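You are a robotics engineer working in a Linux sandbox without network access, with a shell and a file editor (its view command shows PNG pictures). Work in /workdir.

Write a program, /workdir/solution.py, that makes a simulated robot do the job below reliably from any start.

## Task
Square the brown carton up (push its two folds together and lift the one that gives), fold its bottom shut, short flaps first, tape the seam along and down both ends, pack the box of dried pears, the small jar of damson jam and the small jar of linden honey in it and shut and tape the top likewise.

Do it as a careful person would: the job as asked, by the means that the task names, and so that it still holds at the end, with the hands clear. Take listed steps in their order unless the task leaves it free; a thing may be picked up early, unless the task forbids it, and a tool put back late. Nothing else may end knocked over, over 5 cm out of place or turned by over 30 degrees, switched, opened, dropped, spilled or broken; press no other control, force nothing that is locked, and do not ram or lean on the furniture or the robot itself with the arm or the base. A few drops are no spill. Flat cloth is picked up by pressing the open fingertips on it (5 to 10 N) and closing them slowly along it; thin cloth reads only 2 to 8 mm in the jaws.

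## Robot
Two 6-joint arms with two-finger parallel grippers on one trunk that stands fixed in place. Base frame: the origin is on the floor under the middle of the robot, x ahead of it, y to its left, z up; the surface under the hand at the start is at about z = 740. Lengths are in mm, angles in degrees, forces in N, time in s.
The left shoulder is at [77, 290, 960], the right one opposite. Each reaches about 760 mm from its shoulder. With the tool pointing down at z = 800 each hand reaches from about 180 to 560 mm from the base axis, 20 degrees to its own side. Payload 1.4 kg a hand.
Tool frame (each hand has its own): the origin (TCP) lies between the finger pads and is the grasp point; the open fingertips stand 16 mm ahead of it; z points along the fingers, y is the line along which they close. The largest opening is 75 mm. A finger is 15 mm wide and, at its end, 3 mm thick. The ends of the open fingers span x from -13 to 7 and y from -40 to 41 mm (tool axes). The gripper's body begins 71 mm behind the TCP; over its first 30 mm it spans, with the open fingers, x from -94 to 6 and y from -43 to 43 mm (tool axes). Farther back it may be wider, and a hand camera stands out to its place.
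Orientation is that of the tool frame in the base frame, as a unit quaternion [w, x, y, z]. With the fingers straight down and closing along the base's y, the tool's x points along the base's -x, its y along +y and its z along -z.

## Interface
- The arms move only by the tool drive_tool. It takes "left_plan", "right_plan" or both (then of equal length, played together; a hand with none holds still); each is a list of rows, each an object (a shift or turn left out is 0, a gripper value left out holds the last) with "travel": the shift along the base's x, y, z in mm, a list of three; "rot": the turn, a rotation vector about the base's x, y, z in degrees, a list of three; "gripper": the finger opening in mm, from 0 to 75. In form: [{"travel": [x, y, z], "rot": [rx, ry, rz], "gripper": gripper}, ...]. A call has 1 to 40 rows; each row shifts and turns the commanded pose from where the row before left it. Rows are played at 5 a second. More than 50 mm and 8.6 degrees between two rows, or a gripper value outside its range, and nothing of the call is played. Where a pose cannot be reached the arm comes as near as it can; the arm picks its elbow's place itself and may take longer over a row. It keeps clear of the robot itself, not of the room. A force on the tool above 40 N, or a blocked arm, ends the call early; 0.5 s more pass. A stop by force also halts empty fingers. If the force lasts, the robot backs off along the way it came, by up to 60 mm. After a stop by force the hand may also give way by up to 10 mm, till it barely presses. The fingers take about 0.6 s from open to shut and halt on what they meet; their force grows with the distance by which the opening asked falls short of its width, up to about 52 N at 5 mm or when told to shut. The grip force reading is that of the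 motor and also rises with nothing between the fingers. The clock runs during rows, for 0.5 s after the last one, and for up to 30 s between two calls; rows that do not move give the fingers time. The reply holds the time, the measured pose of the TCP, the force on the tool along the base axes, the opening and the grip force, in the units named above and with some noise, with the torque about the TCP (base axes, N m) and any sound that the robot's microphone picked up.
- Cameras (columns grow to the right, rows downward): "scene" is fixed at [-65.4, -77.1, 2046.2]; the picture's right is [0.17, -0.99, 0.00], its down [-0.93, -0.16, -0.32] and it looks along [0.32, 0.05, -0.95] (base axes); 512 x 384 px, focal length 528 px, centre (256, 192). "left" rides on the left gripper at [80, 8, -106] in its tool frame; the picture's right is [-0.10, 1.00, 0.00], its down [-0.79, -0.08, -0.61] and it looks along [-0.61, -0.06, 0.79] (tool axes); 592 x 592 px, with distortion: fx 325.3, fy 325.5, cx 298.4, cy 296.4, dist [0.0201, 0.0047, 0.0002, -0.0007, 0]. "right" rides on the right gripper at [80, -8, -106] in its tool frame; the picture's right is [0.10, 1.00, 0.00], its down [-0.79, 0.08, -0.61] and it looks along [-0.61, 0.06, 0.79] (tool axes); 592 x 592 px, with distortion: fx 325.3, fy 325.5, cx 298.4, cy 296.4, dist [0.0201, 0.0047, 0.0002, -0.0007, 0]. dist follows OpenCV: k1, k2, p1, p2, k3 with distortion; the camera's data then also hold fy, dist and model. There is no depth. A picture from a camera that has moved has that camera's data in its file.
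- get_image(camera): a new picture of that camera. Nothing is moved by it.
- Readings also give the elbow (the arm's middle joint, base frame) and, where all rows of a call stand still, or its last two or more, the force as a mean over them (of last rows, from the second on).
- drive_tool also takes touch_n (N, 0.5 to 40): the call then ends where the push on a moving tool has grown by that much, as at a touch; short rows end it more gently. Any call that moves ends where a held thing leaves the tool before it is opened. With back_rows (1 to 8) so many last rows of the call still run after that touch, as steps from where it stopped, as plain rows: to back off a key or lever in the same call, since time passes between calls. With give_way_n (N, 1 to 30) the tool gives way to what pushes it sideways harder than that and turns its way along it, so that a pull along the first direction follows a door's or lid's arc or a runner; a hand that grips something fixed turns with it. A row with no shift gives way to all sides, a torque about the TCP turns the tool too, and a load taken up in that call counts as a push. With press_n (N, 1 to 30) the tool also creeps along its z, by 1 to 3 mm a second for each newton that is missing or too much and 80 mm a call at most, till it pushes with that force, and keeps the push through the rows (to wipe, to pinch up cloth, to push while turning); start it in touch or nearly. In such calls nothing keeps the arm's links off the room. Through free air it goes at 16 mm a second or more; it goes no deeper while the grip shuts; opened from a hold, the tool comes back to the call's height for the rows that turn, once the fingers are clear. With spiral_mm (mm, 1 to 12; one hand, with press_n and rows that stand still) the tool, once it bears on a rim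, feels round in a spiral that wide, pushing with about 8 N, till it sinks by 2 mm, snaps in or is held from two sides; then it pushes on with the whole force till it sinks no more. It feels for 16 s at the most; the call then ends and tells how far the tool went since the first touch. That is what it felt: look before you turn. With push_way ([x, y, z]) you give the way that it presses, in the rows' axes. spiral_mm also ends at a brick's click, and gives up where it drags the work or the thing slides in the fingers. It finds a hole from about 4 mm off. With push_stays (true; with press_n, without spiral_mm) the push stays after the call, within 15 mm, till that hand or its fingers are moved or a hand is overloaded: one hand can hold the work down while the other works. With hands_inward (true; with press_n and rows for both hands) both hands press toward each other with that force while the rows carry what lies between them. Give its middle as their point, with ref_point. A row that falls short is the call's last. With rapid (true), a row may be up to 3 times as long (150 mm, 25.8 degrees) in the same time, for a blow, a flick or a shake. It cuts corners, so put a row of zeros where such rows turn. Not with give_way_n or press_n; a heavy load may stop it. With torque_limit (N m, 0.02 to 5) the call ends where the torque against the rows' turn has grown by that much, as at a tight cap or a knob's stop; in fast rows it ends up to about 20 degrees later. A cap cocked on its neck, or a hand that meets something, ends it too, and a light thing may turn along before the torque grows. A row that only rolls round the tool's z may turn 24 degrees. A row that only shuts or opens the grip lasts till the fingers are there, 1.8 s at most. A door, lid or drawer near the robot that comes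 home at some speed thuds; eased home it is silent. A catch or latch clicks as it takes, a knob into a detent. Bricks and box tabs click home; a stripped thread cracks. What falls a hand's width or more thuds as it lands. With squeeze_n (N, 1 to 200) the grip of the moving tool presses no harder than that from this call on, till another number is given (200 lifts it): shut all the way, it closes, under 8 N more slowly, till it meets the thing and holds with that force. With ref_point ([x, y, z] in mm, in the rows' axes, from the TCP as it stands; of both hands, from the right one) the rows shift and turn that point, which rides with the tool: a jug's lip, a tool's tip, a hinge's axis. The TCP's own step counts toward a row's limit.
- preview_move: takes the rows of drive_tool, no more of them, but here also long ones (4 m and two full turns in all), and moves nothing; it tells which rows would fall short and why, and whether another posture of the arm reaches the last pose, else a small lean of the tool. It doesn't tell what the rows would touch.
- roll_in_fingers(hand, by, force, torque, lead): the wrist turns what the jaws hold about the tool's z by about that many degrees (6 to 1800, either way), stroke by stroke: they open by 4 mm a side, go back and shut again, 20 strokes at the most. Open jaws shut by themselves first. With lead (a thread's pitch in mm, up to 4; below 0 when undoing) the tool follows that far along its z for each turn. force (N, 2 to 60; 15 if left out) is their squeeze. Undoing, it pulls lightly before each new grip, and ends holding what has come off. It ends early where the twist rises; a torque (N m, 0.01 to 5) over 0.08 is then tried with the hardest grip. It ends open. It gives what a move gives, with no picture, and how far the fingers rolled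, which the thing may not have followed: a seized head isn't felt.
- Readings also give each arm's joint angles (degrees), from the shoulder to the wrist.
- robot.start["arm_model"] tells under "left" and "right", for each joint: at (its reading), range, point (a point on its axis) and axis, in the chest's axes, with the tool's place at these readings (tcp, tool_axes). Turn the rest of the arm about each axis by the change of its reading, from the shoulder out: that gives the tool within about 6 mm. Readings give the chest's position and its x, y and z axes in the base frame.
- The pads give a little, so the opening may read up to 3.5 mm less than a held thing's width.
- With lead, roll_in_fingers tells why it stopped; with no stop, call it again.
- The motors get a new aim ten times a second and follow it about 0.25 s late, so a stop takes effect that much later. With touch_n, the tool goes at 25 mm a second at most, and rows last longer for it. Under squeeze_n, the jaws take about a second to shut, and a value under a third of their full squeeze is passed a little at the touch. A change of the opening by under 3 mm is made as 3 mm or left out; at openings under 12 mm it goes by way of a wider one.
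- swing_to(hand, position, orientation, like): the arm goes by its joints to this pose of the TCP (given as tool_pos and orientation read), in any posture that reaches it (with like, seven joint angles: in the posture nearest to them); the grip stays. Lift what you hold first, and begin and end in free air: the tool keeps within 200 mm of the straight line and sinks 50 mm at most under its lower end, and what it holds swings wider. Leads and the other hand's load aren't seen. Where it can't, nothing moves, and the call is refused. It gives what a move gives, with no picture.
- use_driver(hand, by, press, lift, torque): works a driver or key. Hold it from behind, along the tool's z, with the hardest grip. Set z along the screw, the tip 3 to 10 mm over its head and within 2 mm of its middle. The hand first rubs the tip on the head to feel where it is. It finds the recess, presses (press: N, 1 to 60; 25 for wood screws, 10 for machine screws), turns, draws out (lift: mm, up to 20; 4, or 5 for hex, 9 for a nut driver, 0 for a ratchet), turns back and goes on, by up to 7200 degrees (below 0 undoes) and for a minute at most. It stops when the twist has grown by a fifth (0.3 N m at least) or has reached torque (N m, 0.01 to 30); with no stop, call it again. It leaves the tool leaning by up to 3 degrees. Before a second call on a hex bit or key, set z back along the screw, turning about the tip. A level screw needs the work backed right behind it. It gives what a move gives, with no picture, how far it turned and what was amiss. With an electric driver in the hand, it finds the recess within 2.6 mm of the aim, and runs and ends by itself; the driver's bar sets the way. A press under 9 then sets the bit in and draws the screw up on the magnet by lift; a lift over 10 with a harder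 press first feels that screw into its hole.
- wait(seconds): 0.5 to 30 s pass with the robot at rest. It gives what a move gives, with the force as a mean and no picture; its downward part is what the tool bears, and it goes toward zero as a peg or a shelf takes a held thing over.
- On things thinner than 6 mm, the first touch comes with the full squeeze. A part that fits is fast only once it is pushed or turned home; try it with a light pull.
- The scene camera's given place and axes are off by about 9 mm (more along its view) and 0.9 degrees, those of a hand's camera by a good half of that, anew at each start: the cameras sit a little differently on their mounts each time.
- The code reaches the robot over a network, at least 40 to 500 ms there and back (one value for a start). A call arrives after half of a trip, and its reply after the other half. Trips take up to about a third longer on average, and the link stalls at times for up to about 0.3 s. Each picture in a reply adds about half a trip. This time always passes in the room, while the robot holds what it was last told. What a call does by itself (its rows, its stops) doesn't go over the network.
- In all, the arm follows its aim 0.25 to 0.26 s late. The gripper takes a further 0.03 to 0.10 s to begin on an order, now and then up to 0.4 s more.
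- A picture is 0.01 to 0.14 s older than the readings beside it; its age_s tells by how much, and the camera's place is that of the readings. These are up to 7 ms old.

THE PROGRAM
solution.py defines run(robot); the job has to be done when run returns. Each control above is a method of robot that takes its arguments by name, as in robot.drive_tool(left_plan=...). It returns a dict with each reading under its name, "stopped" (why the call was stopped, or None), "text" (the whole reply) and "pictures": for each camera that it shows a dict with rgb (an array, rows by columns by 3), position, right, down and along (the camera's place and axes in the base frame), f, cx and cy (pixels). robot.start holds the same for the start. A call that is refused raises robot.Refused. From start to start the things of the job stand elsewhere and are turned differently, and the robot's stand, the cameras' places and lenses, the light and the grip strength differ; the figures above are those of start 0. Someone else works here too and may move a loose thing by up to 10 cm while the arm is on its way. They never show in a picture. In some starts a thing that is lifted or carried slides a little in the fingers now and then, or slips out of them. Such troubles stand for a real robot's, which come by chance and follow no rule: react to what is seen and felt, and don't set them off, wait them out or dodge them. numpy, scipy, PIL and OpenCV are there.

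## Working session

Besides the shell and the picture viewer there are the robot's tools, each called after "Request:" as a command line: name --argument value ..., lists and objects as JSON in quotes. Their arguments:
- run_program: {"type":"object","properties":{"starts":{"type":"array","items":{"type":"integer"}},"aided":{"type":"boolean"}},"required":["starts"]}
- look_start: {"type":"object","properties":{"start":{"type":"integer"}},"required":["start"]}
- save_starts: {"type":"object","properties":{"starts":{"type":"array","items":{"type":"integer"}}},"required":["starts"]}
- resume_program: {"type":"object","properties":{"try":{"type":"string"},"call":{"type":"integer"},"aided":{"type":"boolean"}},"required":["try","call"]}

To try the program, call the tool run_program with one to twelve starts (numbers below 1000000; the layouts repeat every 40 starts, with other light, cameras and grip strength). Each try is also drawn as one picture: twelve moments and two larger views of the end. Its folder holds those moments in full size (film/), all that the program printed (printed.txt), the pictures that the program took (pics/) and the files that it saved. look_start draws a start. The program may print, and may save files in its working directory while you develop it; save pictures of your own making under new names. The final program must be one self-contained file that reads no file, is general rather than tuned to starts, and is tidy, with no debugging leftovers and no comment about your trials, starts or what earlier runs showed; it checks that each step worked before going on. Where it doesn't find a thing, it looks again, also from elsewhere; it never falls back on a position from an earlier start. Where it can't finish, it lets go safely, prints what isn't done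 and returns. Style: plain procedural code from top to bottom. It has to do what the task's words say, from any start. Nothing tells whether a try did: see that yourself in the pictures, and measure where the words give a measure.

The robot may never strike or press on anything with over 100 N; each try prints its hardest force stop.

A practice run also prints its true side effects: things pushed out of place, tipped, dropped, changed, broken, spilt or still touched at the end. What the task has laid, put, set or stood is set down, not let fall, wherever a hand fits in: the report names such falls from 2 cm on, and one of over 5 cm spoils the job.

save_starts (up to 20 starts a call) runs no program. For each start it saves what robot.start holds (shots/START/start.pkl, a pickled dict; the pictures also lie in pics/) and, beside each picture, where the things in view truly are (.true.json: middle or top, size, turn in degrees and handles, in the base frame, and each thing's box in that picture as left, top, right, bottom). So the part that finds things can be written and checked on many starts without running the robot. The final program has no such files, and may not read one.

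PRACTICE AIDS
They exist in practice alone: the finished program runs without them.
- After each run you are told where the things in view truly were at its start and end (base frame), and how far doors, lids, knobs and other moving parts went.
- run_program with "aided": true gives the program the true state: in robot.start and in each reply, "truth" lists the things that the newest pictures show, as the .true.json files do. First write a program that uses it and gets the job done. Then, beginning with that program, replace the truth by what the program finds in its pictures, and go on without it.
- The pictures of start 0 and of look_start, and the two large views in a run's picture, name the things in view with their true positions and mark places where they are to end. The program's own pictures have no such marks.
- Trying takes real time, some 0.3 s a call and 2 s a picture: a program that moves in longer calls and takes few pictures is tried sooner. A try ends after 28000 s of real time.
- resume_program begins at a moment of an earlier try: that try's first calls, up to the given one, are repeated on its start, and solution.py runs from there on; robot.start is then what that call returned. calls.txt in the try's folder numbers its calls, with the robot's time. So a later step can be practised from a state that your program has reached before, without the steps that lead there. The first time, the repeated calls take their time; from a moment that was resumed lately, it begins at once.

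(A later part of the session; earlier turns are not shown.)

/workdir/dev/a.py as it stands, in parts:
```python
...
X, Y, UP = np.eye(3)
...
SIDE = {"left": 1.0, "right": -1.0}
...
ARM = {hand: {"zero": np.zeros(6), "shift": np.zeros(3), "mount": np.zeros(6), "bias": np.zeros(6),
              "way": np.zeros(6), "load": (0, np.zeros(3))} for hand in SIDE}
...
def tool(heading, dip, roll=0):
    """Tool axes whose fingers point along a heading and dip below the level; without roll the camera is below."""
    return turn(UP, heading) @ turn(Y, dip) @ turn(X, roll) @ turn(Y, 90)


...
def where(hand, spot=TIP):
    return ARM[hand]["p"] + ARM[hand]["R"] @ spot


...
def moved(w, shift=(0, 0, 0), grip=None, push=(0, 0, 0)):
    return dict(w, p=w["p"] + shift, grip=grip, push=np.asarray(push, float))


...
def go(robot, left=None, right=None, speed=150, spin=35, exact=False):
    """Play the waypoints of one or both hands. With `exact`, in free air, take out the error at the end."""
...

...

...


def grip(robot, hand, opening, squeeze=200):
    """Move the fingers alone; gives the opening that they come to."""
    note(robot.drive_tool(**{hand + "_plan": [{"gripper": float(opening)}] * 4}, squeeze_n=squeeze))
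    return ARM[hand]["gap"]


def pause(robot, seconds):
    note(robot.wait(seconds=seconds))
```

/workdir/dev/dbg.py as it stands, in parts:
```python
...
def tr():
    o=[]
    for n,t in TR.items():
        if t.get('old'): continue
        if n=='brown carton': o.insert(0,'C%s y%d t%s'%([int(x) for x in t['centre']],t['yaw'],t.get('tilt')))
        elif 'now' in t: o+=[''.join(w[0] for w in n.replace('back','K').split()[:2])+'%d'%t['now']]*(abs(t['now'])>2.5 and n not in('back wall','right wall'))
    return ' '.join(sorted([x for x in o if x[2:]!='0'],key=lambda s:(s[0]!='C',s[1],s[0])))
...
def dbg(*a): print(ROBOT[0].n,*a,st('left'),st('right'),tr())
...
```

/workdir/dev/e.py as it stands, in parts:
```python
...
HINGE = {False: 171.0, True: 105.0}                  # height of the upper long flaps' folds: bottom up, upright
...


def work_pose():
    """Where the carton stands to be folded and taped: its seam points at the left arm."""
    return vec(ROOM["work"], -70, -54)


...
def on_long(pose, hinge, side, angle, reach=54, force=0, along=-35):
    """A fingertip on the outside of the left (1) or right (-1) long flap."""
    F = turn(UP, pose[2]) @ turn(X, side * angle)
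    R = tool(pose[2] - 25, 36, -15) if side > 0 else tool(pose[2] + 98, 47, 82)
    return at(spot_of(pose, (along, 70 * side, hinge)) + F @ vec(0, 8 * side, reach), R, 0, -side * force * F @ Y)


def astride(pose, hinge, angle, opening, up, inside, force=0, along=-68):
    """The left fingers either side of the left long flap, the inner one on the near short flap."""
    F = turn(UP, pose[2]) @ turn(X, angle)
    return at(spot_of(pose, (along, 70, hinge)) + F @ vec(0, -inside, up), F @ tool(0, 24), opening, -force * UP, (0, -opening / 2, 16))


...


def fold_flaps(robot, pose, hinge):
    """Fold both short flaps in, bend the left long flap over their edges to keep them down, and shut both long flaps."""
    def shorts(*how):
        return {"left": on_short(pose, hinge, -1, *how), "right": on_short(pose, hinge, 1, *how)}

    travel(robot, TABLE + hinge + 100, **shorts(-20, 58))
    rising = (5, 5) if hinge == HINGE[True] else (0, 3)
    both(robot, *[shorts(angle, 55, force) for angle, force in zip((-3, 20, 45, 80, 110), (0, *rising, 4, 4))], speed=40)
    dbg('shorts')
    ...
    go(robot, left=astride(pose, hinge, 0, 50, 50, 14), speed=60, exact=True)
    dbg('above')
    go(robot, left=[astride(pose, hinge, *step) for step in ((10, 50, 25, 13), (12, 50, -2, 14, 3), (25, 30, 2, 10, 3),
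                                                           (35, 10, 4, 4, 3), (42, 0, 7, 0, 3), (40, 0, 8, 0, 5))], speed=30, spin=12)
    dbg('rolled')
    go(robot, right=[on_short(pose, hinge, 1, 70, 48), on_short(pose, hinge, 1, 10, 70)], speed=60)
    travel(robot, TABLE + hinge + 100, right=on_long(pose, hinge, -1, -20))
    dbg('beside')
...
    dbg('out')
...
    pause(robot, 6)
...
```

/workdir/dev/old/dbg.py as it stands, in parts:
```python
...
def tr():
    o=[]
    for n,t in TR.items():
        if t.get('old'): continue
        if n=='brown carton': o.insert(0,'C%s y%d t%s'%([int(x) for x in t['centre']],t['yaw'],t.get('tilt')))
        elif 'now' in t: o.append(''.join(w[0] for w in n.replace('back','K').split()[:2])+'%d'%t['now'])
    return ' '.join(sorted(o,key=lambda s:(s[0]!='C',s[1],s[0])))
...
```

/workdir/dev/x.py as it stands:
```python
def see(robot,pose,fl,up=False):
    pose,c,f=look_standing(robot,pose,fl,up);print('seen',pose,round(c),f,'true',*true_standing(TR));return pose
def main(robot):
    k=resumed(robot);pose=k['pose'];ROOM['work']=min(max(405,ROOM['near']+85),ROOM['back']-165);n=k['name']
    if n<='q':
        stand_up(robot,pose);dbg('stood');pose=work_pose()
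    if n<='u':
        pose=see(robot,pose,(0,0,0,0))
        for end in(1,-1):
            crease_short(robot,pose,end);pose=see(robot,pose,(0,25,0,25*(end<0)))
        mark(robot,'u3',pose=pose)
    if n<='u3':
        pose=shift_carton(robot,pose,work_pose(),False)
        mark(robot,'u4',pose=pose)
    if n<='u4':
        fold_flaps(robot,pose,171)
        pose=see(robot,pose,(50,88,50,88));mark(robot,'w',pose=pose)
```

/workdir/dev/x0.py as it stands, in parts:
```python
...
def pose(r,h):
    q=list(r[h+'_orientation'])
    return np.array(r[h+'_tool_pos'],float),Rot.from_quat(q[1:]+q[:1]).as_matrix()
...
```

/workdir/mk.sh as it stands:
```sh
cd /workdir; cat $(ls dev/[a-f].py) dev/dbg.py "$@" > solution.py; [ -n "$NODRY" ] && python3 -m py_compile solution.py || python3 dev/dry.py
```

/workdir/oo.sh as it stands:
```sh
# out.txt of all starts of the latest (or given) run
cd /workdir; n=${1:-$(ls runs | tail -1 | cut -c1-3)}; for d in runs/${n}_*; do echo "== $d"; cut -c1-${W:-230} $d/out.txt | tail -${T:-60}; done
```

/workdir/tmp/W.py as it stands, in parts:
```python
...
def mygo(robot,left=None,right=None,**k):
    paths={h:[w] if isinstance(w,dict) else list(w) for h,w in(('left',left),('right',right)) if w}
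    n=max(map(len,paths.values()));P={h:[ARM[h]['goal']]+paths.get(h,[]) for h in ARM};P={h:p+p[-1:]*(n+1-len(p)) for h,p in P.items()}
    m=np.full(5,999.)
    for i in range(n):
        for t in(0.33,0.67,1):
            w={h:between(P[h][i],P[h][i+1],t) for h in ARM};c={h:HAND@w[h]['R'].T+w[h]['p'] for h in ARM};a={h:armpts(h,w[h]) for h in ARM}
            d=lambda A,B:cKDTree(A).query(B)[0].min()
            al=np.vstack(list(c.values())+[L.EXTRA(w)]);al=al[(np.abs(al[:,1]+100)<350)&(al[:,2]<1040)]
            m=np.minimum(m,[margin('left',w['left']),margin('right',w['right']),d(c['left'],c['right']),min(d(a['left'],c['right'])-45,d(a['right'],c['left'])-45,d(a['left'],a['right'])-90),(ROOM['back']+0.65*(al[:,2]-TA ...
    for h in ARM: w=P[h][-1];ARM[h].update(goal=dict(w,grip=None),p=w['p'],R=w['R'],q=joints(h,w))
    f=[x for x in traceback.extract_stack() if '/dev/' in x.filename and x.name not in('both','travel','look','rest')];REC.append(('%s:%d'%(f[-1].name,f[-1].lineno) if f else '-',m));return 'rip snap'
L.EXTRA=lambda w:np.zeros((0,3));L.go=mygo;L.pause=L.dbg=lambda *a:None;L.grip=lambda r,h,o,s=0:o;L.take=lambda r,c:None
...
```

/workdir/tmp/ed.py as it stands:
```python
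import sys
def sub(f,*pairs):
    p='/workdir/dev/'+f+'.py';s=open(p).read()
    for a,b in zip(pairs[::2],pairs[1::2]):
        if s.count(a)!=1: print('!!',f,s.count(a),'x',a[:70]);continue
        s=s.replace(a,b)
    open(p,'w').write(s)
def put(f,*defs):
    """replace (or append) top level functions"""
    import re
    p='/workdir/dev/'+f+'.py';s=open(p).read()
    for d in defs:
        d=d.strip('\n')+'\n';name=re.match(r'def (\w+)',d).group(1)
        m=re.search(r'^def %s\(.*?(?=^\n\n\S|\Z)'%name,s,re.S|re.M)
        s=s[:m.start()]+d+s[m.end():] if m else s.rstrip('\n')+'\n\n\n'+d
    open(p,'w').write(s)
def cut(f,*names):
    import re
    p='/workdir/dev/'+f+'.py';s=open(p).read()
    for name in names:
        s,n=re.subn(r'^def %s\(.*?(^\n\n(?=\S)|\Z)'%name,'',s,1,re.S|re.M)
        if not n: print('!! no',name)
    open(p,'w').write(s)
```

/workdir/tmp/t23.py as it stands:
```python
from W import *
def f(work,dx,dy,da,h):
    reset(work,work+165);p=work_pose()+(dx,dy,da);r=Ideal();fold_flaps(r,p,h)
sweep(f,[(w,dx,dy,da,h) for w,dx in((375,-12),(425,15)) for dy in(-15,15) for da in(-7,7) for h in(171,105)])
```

Request:
resume_program --try "061_start4" --call 218 --aided true

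```text
start 4: the program ran to its end; ended at 516 s after 25 calls; force stops 0; side effects: none; picture: runs/063_start4/film.png
truly, at the start (base frame, mm): brown carton middle [523.0, -143.0, 742.0], turned -105.0 degrees; box of dried pears middle [673.0, 13.0, 770.0], turned -91.0 degrees; brown carton inside top [480.0, -131.0, 813.0], turned -105.0 degrees; small jar of damson jam middle [579.0, 44.0, 776.0], turned 55.0 degrees; small jar of linden honey middle [430.0, 24.0, 776.0], turned -134.0 degrees; brown carton back bottom flap middle [404.0, -256.0, 751.0], turned to 0.0 degrees (shut 90.0, open 0.0); brown carton front bottom flap middle [440.0, -121.0, 742.0], turned to 0.0 degrees (shut 90.0, open 0.0); brown carton left bottom flap middle [451.0, -93.0, 748.0], turned to 0.0 degrees (shut 90.0, open 0.0); brown carton right bottom flap middle [400.0, -286.0, 744.0], turned to -0.0 degrees (shut 90.0, open 0.0); brown carton back wall middle [487.0, -278.0, 751.0], turned to 178.0 degrees (shut 90.0, open 0.0); brown carton left wall middle [531.0, -114.0, 748.0], turned to 2.0 degrees (shut 90.0, open 0.0); folded green t-shirt middle [527.0, 640.0, 771.0], turned -89.0 degrees; brown carton back top flap middle [571.0, -300.0, 751.0], turned to 0.0 degrees (shut 90.0, open 0.0); brown carton left top flap middle [611.0, -135.0, 748.0], turned to 0.0 degrees (shut 90.0, open 0.0); brown carton front top flap middle [607.0, -165.0, 742.0], turned to 0.0 degrees (shut 90.0, open 0.0); folded blue t-shirt middle [530.0, 645.0, 750.0], turned -91.0 degrees
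truly, at the end (base frame, mm): brown carton middle [364.0, 64.0, 885.0], turned -109.0 degrees; box of dried pears middle [469.0, 293.0, 770.0], turned -101.0 degrees; small jar of damson jam middle [377.0, 249.0, 776.0], turned 72.0 degrees; brown carton front bottom flap middle [446.0, 36.0, 886.0], turned to -0.6 degrees (shut 90.0, open 0.0); brown carton front top flap middle [283.0, 92.0, 883.0], turned to 4.1 degrees (shut 90.0, open 0.0); brown carton left wall middle [396.0, 157.0, 813.0], turned to 87.2 degrees (shut 90.0, open 0.0); brown carton left top flap middle [318.0, 183.0, 813.0], turned to 1.1 degrees (shut 90.0, open 0.0); brown carton right bottom flap middle [402.0, -27.0, 812.0], turned to 60.2 degrees (shut 90.0, open 0.0); brown carton right wall middle [331.0, -36.0, 813.0], turned to 87.2 degrees (shut 90.0, open 0.0); brown carton right top flap middle [253.0, -8.0, 814.0], turned to 1.2 degrees (shut 90.0, open 0.0); brown carton back bottom flap middle [444.0, 30.0, 742.0], turned to 0.7 degrees (shut 90.0, open 0.0); brown carton back top flap middle [280.0, 85.0, 742.0], turned to -0.1 degrees (shut 90.0, open 0.0)
truly, parts that move: brown carton back bottom flap turns from 90 (shut) to 0 (open) degrees: 0 at the start, -16.7 to 39.5 on the way, 0.7 at the end; brown carton front bottom flap turns from 90 (shut) to 0 (open) degrees: 0 at the start, -7.8 to 15.5 on the way, -0.6 at the end; brown carton left bottom flap turns from 90 (shut) to 0 (open) degrees: 0 at the start, 0 to 115.2 on the way, 54.6 at the end; brown carton right bottom flap turns from 90 (shut) to 0 (open) degrees: -0 at the start, -0 to 106.7 on the way, 60.2 at the end; brown carton back wall turns from 90 (shut) to 0 (open) degrees: 178 at the start, 90.7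 to 178 on the way, 92.8 at the end; brown carton left wall turns from 90 (shut) to 0 (open) degrees: 2 at the start, 2 to 89.3 on the way, 87.2 at the end; brown carton back top flap turns from 90 (shut) to 0 (open) degrees: 0 at the start, -1 to 2.9 on the way, -0.1 at the end; brown carton left top flap turns from 90 (shut) to 0 (open) degrees: 0 at the start, 0 to 1.3 on the way, 1.1 at the end
```

```bash
cd /workdir; ./oo.sh | tail -n +5; for r in 040 042; do sed -n '/^def main/,$p' runs/${r}_start1/solution.py | tail -n +8| cut -c1-200; done
```

```text
225 rolled L e-2,0,-1 F0,1,2 g4 R e-1,-1,-3 F-3,1,1 g0 C[367, -112, 861] y-53 t90 Kb39 fb-1 lb91 rb97 lt1 Kw92 lw87 rw87
229 beside L e-2,1,-1 F0,2,4 g4 R e0,0,-1 F1,-1,-2 g0 C[367, -112, 861] y-53 t90 Kb39 fb-1 lb91 rb88 lt1 Kw92 lw87 rw87
231 long 8 116.11494505472223 L e-2,0,-1 F3,4,4 g4 R e8,4,12 F-5,-5,0 g0 C[370, -114, 861] y-52 t90 Kb39 fb15 lb91 rb88 lt1 Kw92 lw87 rw87
232 long 10 108.11085843985498 L e-3,-2,0 F3,3,5 g4 R e15,7,16 F-3,-1,-2 g0 C[370, -115, 861] y-52 t90 Kb39 fb13 lb90 rb88 Kt-1 ft1 lt1 Kw92 lw87 rw87
233 long L e-15,-19,-1 F-1,-3,2 g4 R e9,-2,13 F-2,-3,11 g0 C[344, -130, 861] y-57 t89 Kb36 fb9 lb89 rb88 Kt2 ft-1 lt1 Kw92 lw87 rw87
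234 pin L e-13,-16,0 F0,-3,3 g3 R e17,5,30 F2,0,17 g0 C[348, -130, 861] y-56 t90 Kb36 fb14 lb89 rb88 Kt2 ft-2 lt1 Kw92 lw87 rw87
235 out L e8,5,-1 F1,-2,3 g3 R e14,9,26 F-1,2,16 g0 C[366, -80, 876] y-67 t83 Kb-16 fb-1 lb66 rb72 ft12 lt1 Kw90 lw89 rw89
237 shut L e46,31,34 F1,14,21 g3 R e5,8,21 F-2,0,18 g0 C[360, -84, 872] y-63 t84 Kb-11 fb-7 lb65 rb72 ft15 lt1 rt3 Kw95 lw84 rw84
   ! 239 heard: thud
seen [350.7  76.2 -63.1] 67 [ 50.4  81.6 101.6  76.6] true [ 363.   61. -109.] 0.56505117707799 [-0.1  1.2  0.   1.1] True
MARK w call 243 t=516 C[364, 64, 885] y-109 t180 lb54 rb60 ft4 lt1 rt1 Kw92 lw87 rw87
END call 243 t=516 cpu=1
    Lh=K[1]@tool(0,40,0)
    def mv(s,z,t,fs=0,fz=0,hold=True,**kw):
        go(robot,right=at(P(s,0,z),U(t),spot=roller,push=K[1]@vec(fs,0,fz)),left=at(P(-60,0,918),Lh,spot=TIP,push=K[1]@vec(-0.7*fs,0,-19)) if hold else None,speed=40,spin=20,**kw)
        print(s,z,t,rp().round(),K[1].T@A['force'],K[1].T@ARM['left']['force'],tr())
    mv(25,926,60,0,0)
    mv(25,960,60)
    snap(robot,'lift',('scene',))
    mv(140,950,90)
    mv(135,895,105)
    for t in(105,120,135):
        mv(125,895,t)
        mv(116,895,t,-4)
        mv(116,895,t,-8)
        snap(robot,'w%d'%t,('scene',))
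        mv(116,895,t,0)
    mv(116,895,135,-7)
    mv(116,860,135,-7)
    mv(116,860,135,0)
    mv(160,900,110,0)
    go(robot,left=[at(P(-60,0,918),Lh,spot=TIP),at(P(-80,0,975),Lh,spot=TIP)])
    snap(robot,'free',('scene',))
    mark(robot,'m',K=K,Rg=Rg,roller=roller)
    Lh=K[1]@tool(-50,40,0)
    def mv(s,z,t,fs=0,fz=0,hold=True,**kw):
        go(robot,right=at(P(s,0,z),U(t),spot=roller,push=K[1]@vec(fs,0,fz)),left=at(P(0,55,918),Lh,spot=TIP,push=K[1]@vec(-0.4*fs,0,-19)) if hold else None,speed=40,spin=20,**kw)
        print(s,z,t,rp().round(),K[1].T@A['force'],K[1].T@ARM['left']['force'],tr())
    reset_aim('right')
    for s,z,t in((-150,850,50),(-130,830,45),(-130,815,50),(-132,812,60),(-140,810,70)): mv(s,z,t,hold=False)
    snap(robot,'cut',('scene',))
    go(robot,right=[at(P(-170,0,830),U(70),spot=roller),at(P(-170,-60,960),U(80),spot=roller),at(P(200,-100,960),U(80),spot=roller)],speed=100)
    go(robot,left=swing('left',at(P(-190,0,900),K[1]@tool(0,60,0),75,spot=TIP)))
    snap(robot,'free',('scene','left'))
    mark(robot,'m',K=K,Rg=Rg,roller=roller)
```

```bash
cd /workdir/tmp && python3 - <<'E'
from ed import *
sub('a','''def grip(robot,''','''def follow(robot, *steps):
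    """Go through steps of both hands against a load, adding to the pushes what keeps the hands on their way.

    Gives how far the hands are off at the end."""
    extra = {hand: np.zeros(3) for hand in ARM}
    for step in steps:
        go(robot, **{hand: dict(w, push=w["push"] + extra[hand]) for hand, w in step.items()}, speed=40)
        errors = {hand: w["p"] + w["R"] @ w["spot"] - where(hand, w["spot"]) for hand, w in step.items()}
        extra = {hand: (extra[hand] + 0.1 * errors[hand]).clip(-4, 4) for hand in step}
        dbg('f',*extra.values())
    return max(map(length, errors.values()))


def grip(robot,''')
s=open('../dev/e.py').read();i=s.index('    anchor = ARM["left"]')
open('../dev/e.py','w').write(s[:i]+'''    follow(robot, *[against("left", on_long(pose, hinge, -1, angle, 54, force)) for angle, force in STIFF])
    go(robot, left=astride(pose, hinge, 46, 0, 8, 0, 4), right=[on_long(pose, hinge, -1, *step) for step in ((50,), (15,), (15, 52, 0, 30))], speed=50)
    follow(robot, *[against("left", on_long(pose, hinge, -1, *step, 30)) for step in ((35, 52, 0), (55, 50, 3), (75, 48, 5), (91, 46, 9))])
    go(robot, left=[astride(pose, hinge, *step) for step in ((30, 0, 9, 0), (26, 35, 12, 8), (26, 35, 30, 10), (26, 35, 88, 6))]
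       + [on_long(pose, hinge, 1, 0, reach, 0, -50) for reach in (88, 52)], speed=60, spin=15)
    dbg('out')
    follow(robot, *[against("right", on_long(pose, hinge, 1, angle, 52, force, -50))
                    for angle, force in ((22, 0), (32, 2), (45, 4), (60, 5), (76, 5), (91, 7))])
    pause(robot, 6)
    go(robot, **{hand: [on_long(pose, hinge, s, angle, 48, 0, -10 - 40 * s) for angle in (85, 55, 20)] for hand, s in SIDE.items()}, speed=45)
''')
sub('e','def fold_flaps(','''def against(holder, w):
    """A step in which one hand pushes while the other holds the carton against it."""
    held = ARM[holder]["goal"]
    return {hand: moved(held, push=held["push"] * UP - 0.8 * w["push"] * (X + Y)) if hand == holder else w for hand in ARM}


def fold_flaps(''','''

def work_pose''','''STIFF = ((0, 0), (3, 2), (6, 4), (10, 5.5), (15, 6.5), (22, 7), (30, 7), (40, 6.5), (52, 6), (65, 5.5))  # a new fold: degrees, N


def work_pose''')
sub('dbg',"o.append(''.join(w[0] for w in n.replace('back','K').split()[:2])+'%d'%t['now'])","o+=[''.join(w[0] for w in n.replace('back','K').split()[:2])+'%d'%t['now']]*(abs(t['now'])>2.5 and n not in('back wall','right wall'))")
E
cd ..; M=u4 ./mk.sh dev/x.py
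```

```text
dry left [  8. -14.  76. -57.  42. -48.] [ 45.  21. 147.  78.  99.  46.] t=70
dry right [ -5. -19.  75.  11.  35.  15.] [ 22.  42. 135.  81.  71.  63.] t=70
```

Request:
resume_program --try "061_start4" --call 218 --aided true

```text
start 4: the program ran to its end; ended at 528 s after 42 calls; force stops 0; side effects: none; picture: runs/064_start4/film.png
truly, at the start (base frame, mm): brown carton middle [523.0, -143.0, 742.0], turned -105.0 degrees; box of dried pears middle [673.0, 13.0, 770.0], turned -91.0 degrees; brown carton inside top [480.0, -131.0, 813.0], turned -105.0 degrees; small jar of damson jam middle [579.0, 44.0, 776.0], turned 55.0 degrees; small jar of linden honey middle [430.0, 24.0, 776.0], turned -134.0 degrees; brown carton back bottom flap middle [404.0, -256.0, 751.0], turned to 0.0 degrees (shut 90.0, open 0.0); brown carton front bottom flap middle [440.0, -121.0, 742.0], turned to 0.0 degrees (shut 90.0, open 0.0); brown carton left bottom flap middle [451.0, -93.0, 748.0], turned to 0.0 degrees (shut 90.0, open 0.0); brown carton right bottom flap middle [400.0, -286.0, 744.0], turned to -0.0 degrees (shut 90.0, open 0.0); brown carton back wall middle [487.0, -278.0, 751.0], turned to 178.0 degrees (shut 90.0, open 0.0); brown carton left wall middle [531.0, -114.0, 748.0], turned to 2.0 degrees (shut 90.0, open 0.0); folded green t-shirt middle [527.0, 640.0, 771.0], turned -89.0 degrees; brown carton back top flap middle [571.0, -300.0, 751.0], turned to 0.0 degrees (shut 90.0, open 0.0); brown carton left top flap middle [611.0, -135.0, 748.0], turned to 0.0 degrees (shut 90.0, open 0.0); brown carton front top flap middle [607.0, -165.0, 742.0], turned to 0.0 degrees (shut 90.0, open 0.0); folded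 blue t-shirt middle [530.0, 645.0, 750.0], turned -91.0 degrees
truly, at the end (base frame, mm): brown carton middle [421.0, -80.0, 861.0], turned -39.0 degrees; box of dried pears middle [469.0, 293.0, 770.0], turned -101.0 degrees; brown carton inside top [466.0, -25.0, 906.0], turned -39.0 degrees; small jar of damson jam middle [377.0, 249.0, 776.0], turned 72.0 degrees; brown carton left bottom flap middle [415.0, 15.0, 917.0], turned to 75.7 degrees (shut 90.0, open 0.0); brown carton front bottom flap middle [421.0, -80.0, 948.0], turned to 0.3 degrees (shut 90.0, open 0.0); brown carton back bottom flap middle [508.0, 16.0, 945.0], turned to 22.2 degrees (shut 90.0, open 0.0); brown carton left wall middle [390.0, 38.0, 861.0], turned to 87.2 degrees (shut 90.0, open 0.0); brown carton back wall middle [516.0, 27.0, 861.0], turned to 92.8 degrees (shut 90.0, open 0.0); brown carton right bottom flap middle [521.0, -67.0, 910.0], turned to 87.9 degrees (shut 90.0, open 0.0); brown carton left top flap middle [390.0, 37.0, 779.0], turned to 1.2 degrees (shut 90.0, open 0.0); brown carton right wall middle [547.0, -91.0, 861.0], turned to 87.2 degrees (shut 90.0, open 0.0); brown carton front top flap middle [421.0, -80.0, 775.0], turned to 0.8 degrees (shut 90.0, open 0.0); brown carton right top flap middle [547.0, -91.0, 779.0], turned to -0.0 degrees (shut 90.0, open 0.0)
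truly, parts that move: brown carton back bottom flap turns from 90 (shut) to 0 (open) degrees: 0 at the start, -1.1 to 47.9 on the way, 22.2 at the end; brown carton front bottom flap turns from 90 (shut) to 0 (open) degrees: 0 at the start, -1.5 to 13.9 on the way, 0.3 at the end; brown carton left bottom flap turns from 90 (shut) to 0 (open) degrees: 0 at the start, 0 to 114 on the way, 75.7 at the end; brown carton right bottom flap turns from 90 (shut) to 0 (open) degrees: -0 at the start, -0 to 106.7 on the way, 87.9 at the end; brown carton back wall turns from 90 (shut) to 0 (open) degrees: 178 at the start, 92.7 to 178 on the way, 92.8 at the end; brown carton left wall turns from 90 (shut) to 0 (open) degrees: 2 at the start, 2 to 87.3 on the way, 87.2 at the end; brown carton back top flap turns from 90 (shut) to 0 (open) degrees: 0 at the start, -0.2 to 4.9 on the way, 1 at the end; brown carton left top flap turns from 90 (shut) to 0 (open) degrees: 0 at the start, 0 to 1.3 on the way, 1.2 at the end
```

```bash
cd /workdir; ./oo.sh | tail -n +5
```

```text
227 rolled L e-1,0,-2 F1,0,5 g4 R e1,-1,-1 F-2,1,2 g0 C[367, -112, 861] y-53 t90 Kb40 lb93 rb94 lw87
231 beside L e-1,0,-2 F1,0,4 g4 R e0,0,-2 F2,-1,1 g0 C[367, -113, 861] y-53 t90 Kb40 lb92 rb91 lw87
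232 f [0.1 0.  0.2] [ 0. -0.  0.] L e-1,0,-2 F0,1,4 g4 R e0,0,0 F-3,-2,-2 g0 C[367, -113, 861] y-53 t90 Kb40 lb92 rb91 lw87
233 f [0.3 0.2 0.4] [-0.3 -0.2 -0.4] L e-2,-2,-2 F1,1,3 g4 R e4,1,4 F-3,-2,-1 g0 C[367, -113, 861] y-53 t90 Kb40 lb92 rb90 lw87
234 f [0.5 0.3 0.6] [-0.8 -0.3 -0.7] L e-2,-1,-2 F1,2,4 g4 R e4,1,4 F-5,-4,-1 g0 C[367, -113, 861] y-53 t90 Kb40 fb5 lb92 rb90 lw87
235 f [0.7 0.4 0.8] [-1.1 -0.4 -1. ] L e-2,-1,-2 F1,2,3 g3 R e4,1,3 F-5,-4,0 g0 C[368, -113, 861] y-52 t90 Kb40 fb8 lb92 rb90 lw87
236 f [0.9 0.5 1. ] [-1.2 -0.5 -0.8] L e-2,-1,-2 F3,2,2 g4 R e0,0,-2 F-5,-4,0 g0 C[369, -113, 862] y-52 t90 Kb40 fb9 lb92 rb88 lw87
237 f [1.  0.5 1.1] [-0.8 -0.2  0.1] L e-1,0,-1 F4,3,3 g4 R e-4,-3,-9 F-8,-6,1 g0 C[371, -113, 862] y-51 t90 Kb40 fb11 lb91 rb88 lw87
238 f [0.9 0.3 1.2] [-0.3  0.2  0.9] L e1,3,-1 F4,3,1 g4 R e-5,-4,-8 F-7,-6,2 g0 C[376, -111, 862] y-50 t90 Kb40 fb13 lb91 rb88 Kt3 lw87
239 f [ 0.5 -0.4  1.3] [0.6 0.7 2. ] L e3,6,-1 F4,2,2 g4 R e-9,-5,-11 F-8,-6,1 g0 C[383, -109, 862] y-49 t90 Kb40 fb13 lb91 rb88 Kt4 lw87
240 f [-0.1 -1.6  1.5] [1.6 1.5 2.8] L e6,12,-2 F4,4,2 g4 R e-11,-7,-8 F-7,-8,4 g0 C[390, -105, 862] y-47 t90 Kb40 fb13 lb91 rb88 Kt4 lw87
241 f [-1.1 -3.4  1.7] [3.  2.4 3.9] L e10,18,-2 F5,5,1 g3 R e-14,-10,-11 F-9,-8,3 g0 C[398, -100, 862] y-45 t90 Kb40 fb9 lb91 rb88 Kt4 lw87
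243 f [-0.4 -1.1  0. ] [0.4 0.  0.2] L e4,11,0 F2,2,5 g3 R e-4,0,-2 F-4,-2,0 g0 C[388, -107, 862] y-47 t89 Kb46 fb2 lb92 rb88 ft4 lw87
244 f [-0.9 -2.5  0.2] [1.3 0.7 1.2] L e5,14,-2 F3,3,8 g4 R e-9,-6,-10 F-6,-4,1 g0 C[391, -106, 862] y-46 t90 Kb47 fb5 lb93 rb88 ft4 lw87
245 f [-1.4 -4.   0.4] [2.5 1.8 3.1] L e5,16,-2 F5,4,5 g4 R e-13,-11,-20 F-3,-4,3 g0 C[394, -105, 861] y-45 t90 Kb47 lb93 rb88 lw87
246 f [-2.1 -4.   0.6] [3.7 2.8 3.9] L e7,18,-2 F4,8,4 g4 R e-11,-10,-7 F-7,-8,11 g0 C[397, -103, 861] y-44 t90 Kb47 lb93 rb88 lw87
247 out L e-1,-2,9 F-1,0,3 g0 R e-7,-10,-23 F-2,0,0 g0 C[413, -81, 861] y-38 t90 Kb20 lb74 rb87 lw87
248 f [-0.2  0.  -0. ] [1.  1.1 2.5] L e2,0,0 F4,0,1 g0 R e-10,-11,-25 F1,0,1 g0 C[414, -82, 861] y-38 t90 Kb20 lb74 rb87 lw87
249 f [0.7 0.4 0.6] [1.7 1.7 4. ] L e-9,-3,-6 F4,-1,2 g0 R e-7,-7,-22 F0,-1,1 g0 C[414, -82, 861] y-38 t90 Kb20 lb74 rb87 lw87
250 f [2.2 0.7 1.7] [1.4 1.6 4. ] L e-15,-4,-11 F4,0,1 g0 R e3,1,-13 F-2,-1,0 g0 C[414, -81, 861] y-38 t90 Kb20 lb74 rb87 lw87
251 f [2.7 0.5 2.9] [1.  1.5 4. ] L e-5,2,-12 F3,0,1 g0 R e3,2,-12 F-2,-1,-1 g0 C[415, -78, 861] y-39 t90 Kb20 lb74 rb87 lw87
252 f [1.6 0.4 2.7] [0.7 1.2 4. ] L e11,2,1 F1,1,5 g0 R e4,2,-12 F0,0,-1 g0 C[420, -81, 861] y-39 t90 Kb20 lb74 rb87 lw87
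253 f [-0.1  0.2  1.3] [0.6 1.1 4. ] L e17,2,14 F-1,2,13 g0 R e0,1,-14 F0,0,-1 g0 C[421, -81, 861] y-39 t90 Kb20 lb74 rb87 lw87
seen [472.6 -25.1 -38.1] 85 [218.8 128.9  23.5  24.1] true [468.5 -26.5 -39. ] 87.39971415912325 [ 0.3 87.9 22.2 75.7] False
MARK w call 260 t=527 C[421, -80, 861] y-39 t90 Kb22 lb75 rb87 lw87
END call 260 t=527 cpu=2
```

```bash
cd /workdir/tmp && python3 - <<'E'
from ed import *
sub('e','tool(pose[2] + 98, 47, 82)','tool(pose[2] + 90, 82 - max(angle, 0) / 5, 90)',
'((0, 0), (3, 2), (6, 4), (10, 5.5), (15, 6.5), (22, 7), (30, 7), (40, 6.5), (52, 6), (65, 5.5))','((0, 0), (4, 4), (10, 6.5), (18, 7.5), (28, 7.5), (40, 7), (52, 6.5), (65, 6))',
'angle, 54, force)) for angle, force in STIFF','angle, 56, force)) for angle, force in STIFF')
E
python3 - <<'E'
s=open('W.py').read()
open('W.py','w').write(s.replace("('both','travel','look','rest')","('both','travel','look','rest','follow')"))
E
python3 t23.py | tail -8; cd ..;  M=u4 ./mk.sh dev/x.py
```

```text
fold_flaps:147 [  6  21 113 162  92]
fold_flaps:148 [  6   9  51  86 141]
fold_flaps:150 [  6  16  46  44 186]
fold_flaps:151 [  1  17  48  48 187] L(375, -12, -15, 7, 105)
fold_flaps:152 [  1  22  55  73 189] L(375, -12, -15, 7, 105)
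fold_flaps:153 [  6  29  24  70 176] hh(375, -12, -15, -7, 171)
fold_flaps:156 [ 38  29  44  76 181]
fold_flaps:159 [ 39  22  45  77 188]
dry left [  8. -14.  76. -57.  42. -48.] [ 45.  21. 147.  78.  99.  46.] t=70
dry right [-5. -3. 75. 25. 35. 15.] [ 26.  42. 109.  81.  85.  79.] t=70
```

Request:
resume_program --try "061_start4" --call 218 --aided true

```text
start 4: the program ran to its end; ended at 526 s after 39 calls; force stops 0; side effects: none; picture: runs/065_start4/film.png
truly, at the start (base frame, mm): brown carton middle [523.0, -143.0, 742.0], turned -105.0 degrees; box of dried pears middle [673.0, 13.0, 770.0], turned -91.0 degrees; brown carton inside top [480.0, -131.0, 813.0], turned -105.0 degrees; small jar of damson jam middle [579.0, 44.0, 776.0], turned 55.0 degrees; small jar of linden honey middle [430.0, 24.0, 776.0], turned -134.0 degrees; brown carton back bottom flap middle [404.0, -256.0, 751.0], turned to 0.0 degrees (shut 90.0, open 0.0); brown carton front bottom flap middle [440.0, -121.0, 742.0], turned to 0.0 degrees (shut 90.0, open 0.0); brown carton left bottom flap middle [451.0, -93.0, 748.0], turned to 0.0 degrees (shut 90.0, open 0.0); brown carton right bottom flap middle [400.0, -286.0, 744.0], turned to -0.0 degrees (shut 90.0, open 0.0); brown carton back wall middle [487.0, -278.0, 751.0], turned to 178.0 degrees (shut 90.0, open 0.0); brown carton left wall middle [531.0, -114.0, 748.0], turned to 2.0 degrees (shut 90.0, open 0.0); folded green t-shirt middle [527.0, 640.0, 771.0], turned -89.0 degrees; brown carton back top flap middle [571.0, -300.0, 751.0], turned to 0.0 degrees (shut 90.0, open 0.0); brown carton left top flap middle [611.0, -135.0, 748.0], turned to 0.0 degrees (shut 90.0, open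 0.0); brown carton front top flap middle [607.0, -165.0, 742.0], turned to 0.0 degrees (shut 90.0, open 0.0); folded blue t-shirt middle [530.0, 645.0, 750.0], turned -91.0 degrees
truly, at the end (base frame, mm): brown carton middle [371.0, -113.0, 861.0], turned -51.0 degrees; box of dried pears middle [469.0, 293.0, 770.0], turned -101.0 degrees; brown carton inside top [427.0, -68.0, 906.0], turned -51.0 degrees; small jar of damson jam middle [377.0, 249.0, 776.0], turned 72.0 degrees; brown carton front bottom flap middle [393.0, -95.0, 934.0], turned to 52.9 degrees (shut 90.0, open 0.0); brown carton left bottom flap middle [386.0, -20.0, 909.0], turned to 88.7 degrees (shut 90.0, open 0.0); brown carton back bottom flap middle [464.0, -45.0, 934.0], turned to 52.0 degrees (shut 90.0, open 0.0); brown carton left wall middle [365.0, 9.0, 861.0], turned to 87.3 degrees (shut 90.0, open 0.0); brown carton right bottom flap middle [471.0, -121.0, 909.0], turned to 88.6 degrees (shut 90.0, open 0.0); brown carton back wall middle [486.0, -28.0, 861.0], turned to 92.7 degrees (shut 90.0, open 0.0); brown carton right wall middle [493.0, -150.0, 861.0], turned to 87.3 degrees (shut 90.0, open 0.0); brown carton left top flap middle [365.0, 8.0, 779.0], turned to 1.3 degrees (shut 90.0, open 0.0); brown carton front top flap middle [372.0, -113.0, 775.0], turned to 1.5 degrees (shut 90.0, open 0.0); brown carton back top flap middle [486.0, -28.0, 775.0], turned to 0.7 degrees (shut 90.0, open 0.0); brown carton right top flap middle [493.0, -150.0, 779.0], turned to -0.0 degrees (shut 90.0, open 0.0)
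truly, parts that move: brown carton back bottom flap turns from 90 (shut) to 0 (open) degrees: 0 at the start, -1.5 to 90.3 on the way, 52 at the end; brown carton front bottom flap turns from 90 (shut) to 0 (open) degrees: 0 at the start, -1.5 to 90.3 on the way, 52.9 at the end; brown carton left bottom flap turns from 90 (shut) to 0 (open) degrees: 0 at the start, 0 to 113.1 on the way, 88.7 at the end; brown carton right bottom flap turns from 90 (shut) to 0 (open) degrees: -0 at the start, -0 to 107.1 on the way, 88.6 at the end; brown carton back wall turns from 90 (shut) to 0 (open) degrees: 178 at the start, 92.7 to 178 on the way, 92.7 at the end; brown carton left wall turns from 90 (shut) to 0 (open) degrees: 2 at the start, 2 to 87.3 on the way, 87.3 at the end; brown carton back top flap turns from 90 (shut) to 0 (open) degrees: 0 at the start, -1.7 to 2.3 on the way, 0.7 at the end; brown carton left top flap turns from 90 (shut) to 0 (open) degrees: 0 at the start, 0 to 1.3 on the way, 1.3 at the end
```

```bash
cd /workdir; ./oo.sh | tail -n +6
```

```text
230 beside L e-1,0,-1 F-1,1,4 g4 R e0,-1,1 F-2,-2,-1 g0 C[366, -112, 861] y-53 t90 Kb39 lb92 rb90 lw87
231 f [0.1 0.1 0.1] [-0.1  0.1  0.2] L e-1,-1,-1 F0,1,3 g4 R e1,-1,-2 F-3,-2,-1 g0 C[366, -112, 861] y-53 t90 Kb39 lb92 rb90 lw87
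232 f [0.3 0.2 0.3] [-0.7 -0.1  0.2] L e-2,-2,-1 F2,1,3 g4 R e5,3,-1 F-4,-4,-2 g0 C[367, -112, 862] y-53 t90 Kb39 fb5 lb92 rb90 lw87
233 f [0.5 0.3 0.4] [-1.3 -0.4  0.3] L e-2,-1,-1 F1,2,4 g4 R e6,3,-1 F-7,-6,-2 g0 C[368, -112, 862] y-52 t90 Kb39 fb10 lb92 rb89 lw87
234 f [0.6 0.4 0.4] [-1.6 -0.3  0.4] L e-1,-1,-1 F4,2,3 g4 R e3,-1,-1 F-3,-5,3 g0 C[370, -112, 862] y-52 t90 Kb39 fb13 lb92 rb89 lw87
235 f [0.7 0.4 0.5] [-1.6 -0.1  0.4] L e-1,-1,-1 F4,3,3 g4 R e1,-2,0 F-2,-6,6 g0 C[371, -112, 862] y-51 t90 Kb39 fb20 lb92 rb89 lw87
236 f [0.8 0.5 0.6] [-1.7  0.2  0.4] L e-1,0,-1 F1,1,4 g4 R e1,-3,0 F-2,-5,7 g0 C[371, -112, 862] y-51 t90 Kb39 fb32 lb92 rb89 lw87
237 f [0.9 0.5 0.7] [-1.8  0.3  0.6] L e-1,0,-1 F2,2,3 g4 R e1,-2,-2 F0,-4,7 g0 C[371, -112, 862] y-51 t90 Kb39 fb46 lb92 rb89 lw87
238 f [1.  0.4 0.9] [-2.   0.5  0.7] L e-1,0,-2 F0,1,2 g4 R e2,-2,-1 F3,-2,7 g0 C[371, -112, 862] y-51 t90 Kb39 fb59 lb92 rb89 lw87
240 f [ 0.1 -0.2  0.2] [-0.  0.  0.] L e-1,2,-2 F0,0,6 g4 R e0,0,0 F0,-1,1 g0 C[370, -112, 862] y-51 t90 Kb45 fb28 lb93 rb88 lw87
241 f [ 0.2 -0.4  0.3] [0. 0. 0.] L e-1,2,-2 F1,1,5 g4 R e-1,0,0 F2,-2,4 g0 C[371, -112, 862] y-51 t90 Kb46 fb44 lb93 rb88 lw87
242 f [ 0.2 -0.7  0.6] [-0.1 -0.1 -0.2] L e-1,3,-2 F2,3,4 g4 R e2,1,2 F1,-1,6 g0 C[372, -112, 861] y-51 t90 Kb46 fb64 lb93 rb88 lw87
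243 f [ 0.4 -0.8  0.8] [-0.4 -0.1  0.3] L e-2,1,-3 F0,1,6 g4 R e3,0,-5 F4,1,10 g0 C[370, -113, 861] y-51 t90 Kb46 fb90 lb93 rb89 lw87
244 out L e-2,1,-1 F0,0,0 g0 R e2,0,-5 F3,2,8 g0 C[369, -114, 861] y-51 t90 Kb24 fb90 lb90 rb90 ft3 lw87
245 f [-0.1  0.1  0. ] [-0.2 -0.   0.4] L e1,-1,0 F5,0,1 g0 R e2,0,-4 F3,1,8 g0 C[369, -114, 861] y-51 t90 Kb24 fb90 lb90 rb90 ft3 lw87
246 f [-0.   0.   0.4] [-0.4 -0.1  0.8] L e0,0,-4 F5,0,2 g0 R e2,0,-4 F2,1,6 g0 C[369, -114, 861] y-51 t90 Kb29 fb90 lb90 rb90 ft3 lw87
247 f [-0.3 -0.1  0.6] [-0.7 -0.1  1.2] L e3,2,-2 F7,2,3 g0 R e2,1,-4 F1,0,6 g0 C[369, -114, 861] y-51 t90 Kb38 fb90 lb90 rb90 ft3 lw87
248 f [-0.9 -0.4  0.4] [-0.8 -0.2  1.6] L e6,3,2 F6,3,6 g0 R e2,0,-5 F1,-2,7 g0 C[369, -114, 861] y-51 t90 Kb50 fb90 lb90 rb90 ft3 lw87
249 f [-2.  -0.3 -0.5] [-1.  -0.1  2. ] L e11,-1,9 F3,2,8 g0 R e2,0,-4 F1,0,8 g0 C[368, -115, 861] y-51 t90 Kb60 fb90 lb90 rb90 ft3 lw87
250 f [-1.3  0.1 -0.6] [-1.1 -0.1  2.5] L e-7,-4,1 F1,0,10 g0 R e1,0,-4 F4,1,5 g0 C[368, -115, 861] y-51 t90 Kb90 fb90 lb90 rb90 ft3 lw87
seen [431.6 -69.  -49.7] 86 [54.4 94.4 54.8 91.2] true [428.5 -70.5 -51. ] 87.46923439005187 [52.9 88.6 52.  88.7] False
MARK w call 257 t=526 C[371, -113, 861] y-51 t90 Kb52 fb52 lb88 rb88 lw87
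END call 257 t=526 cpu=1
```

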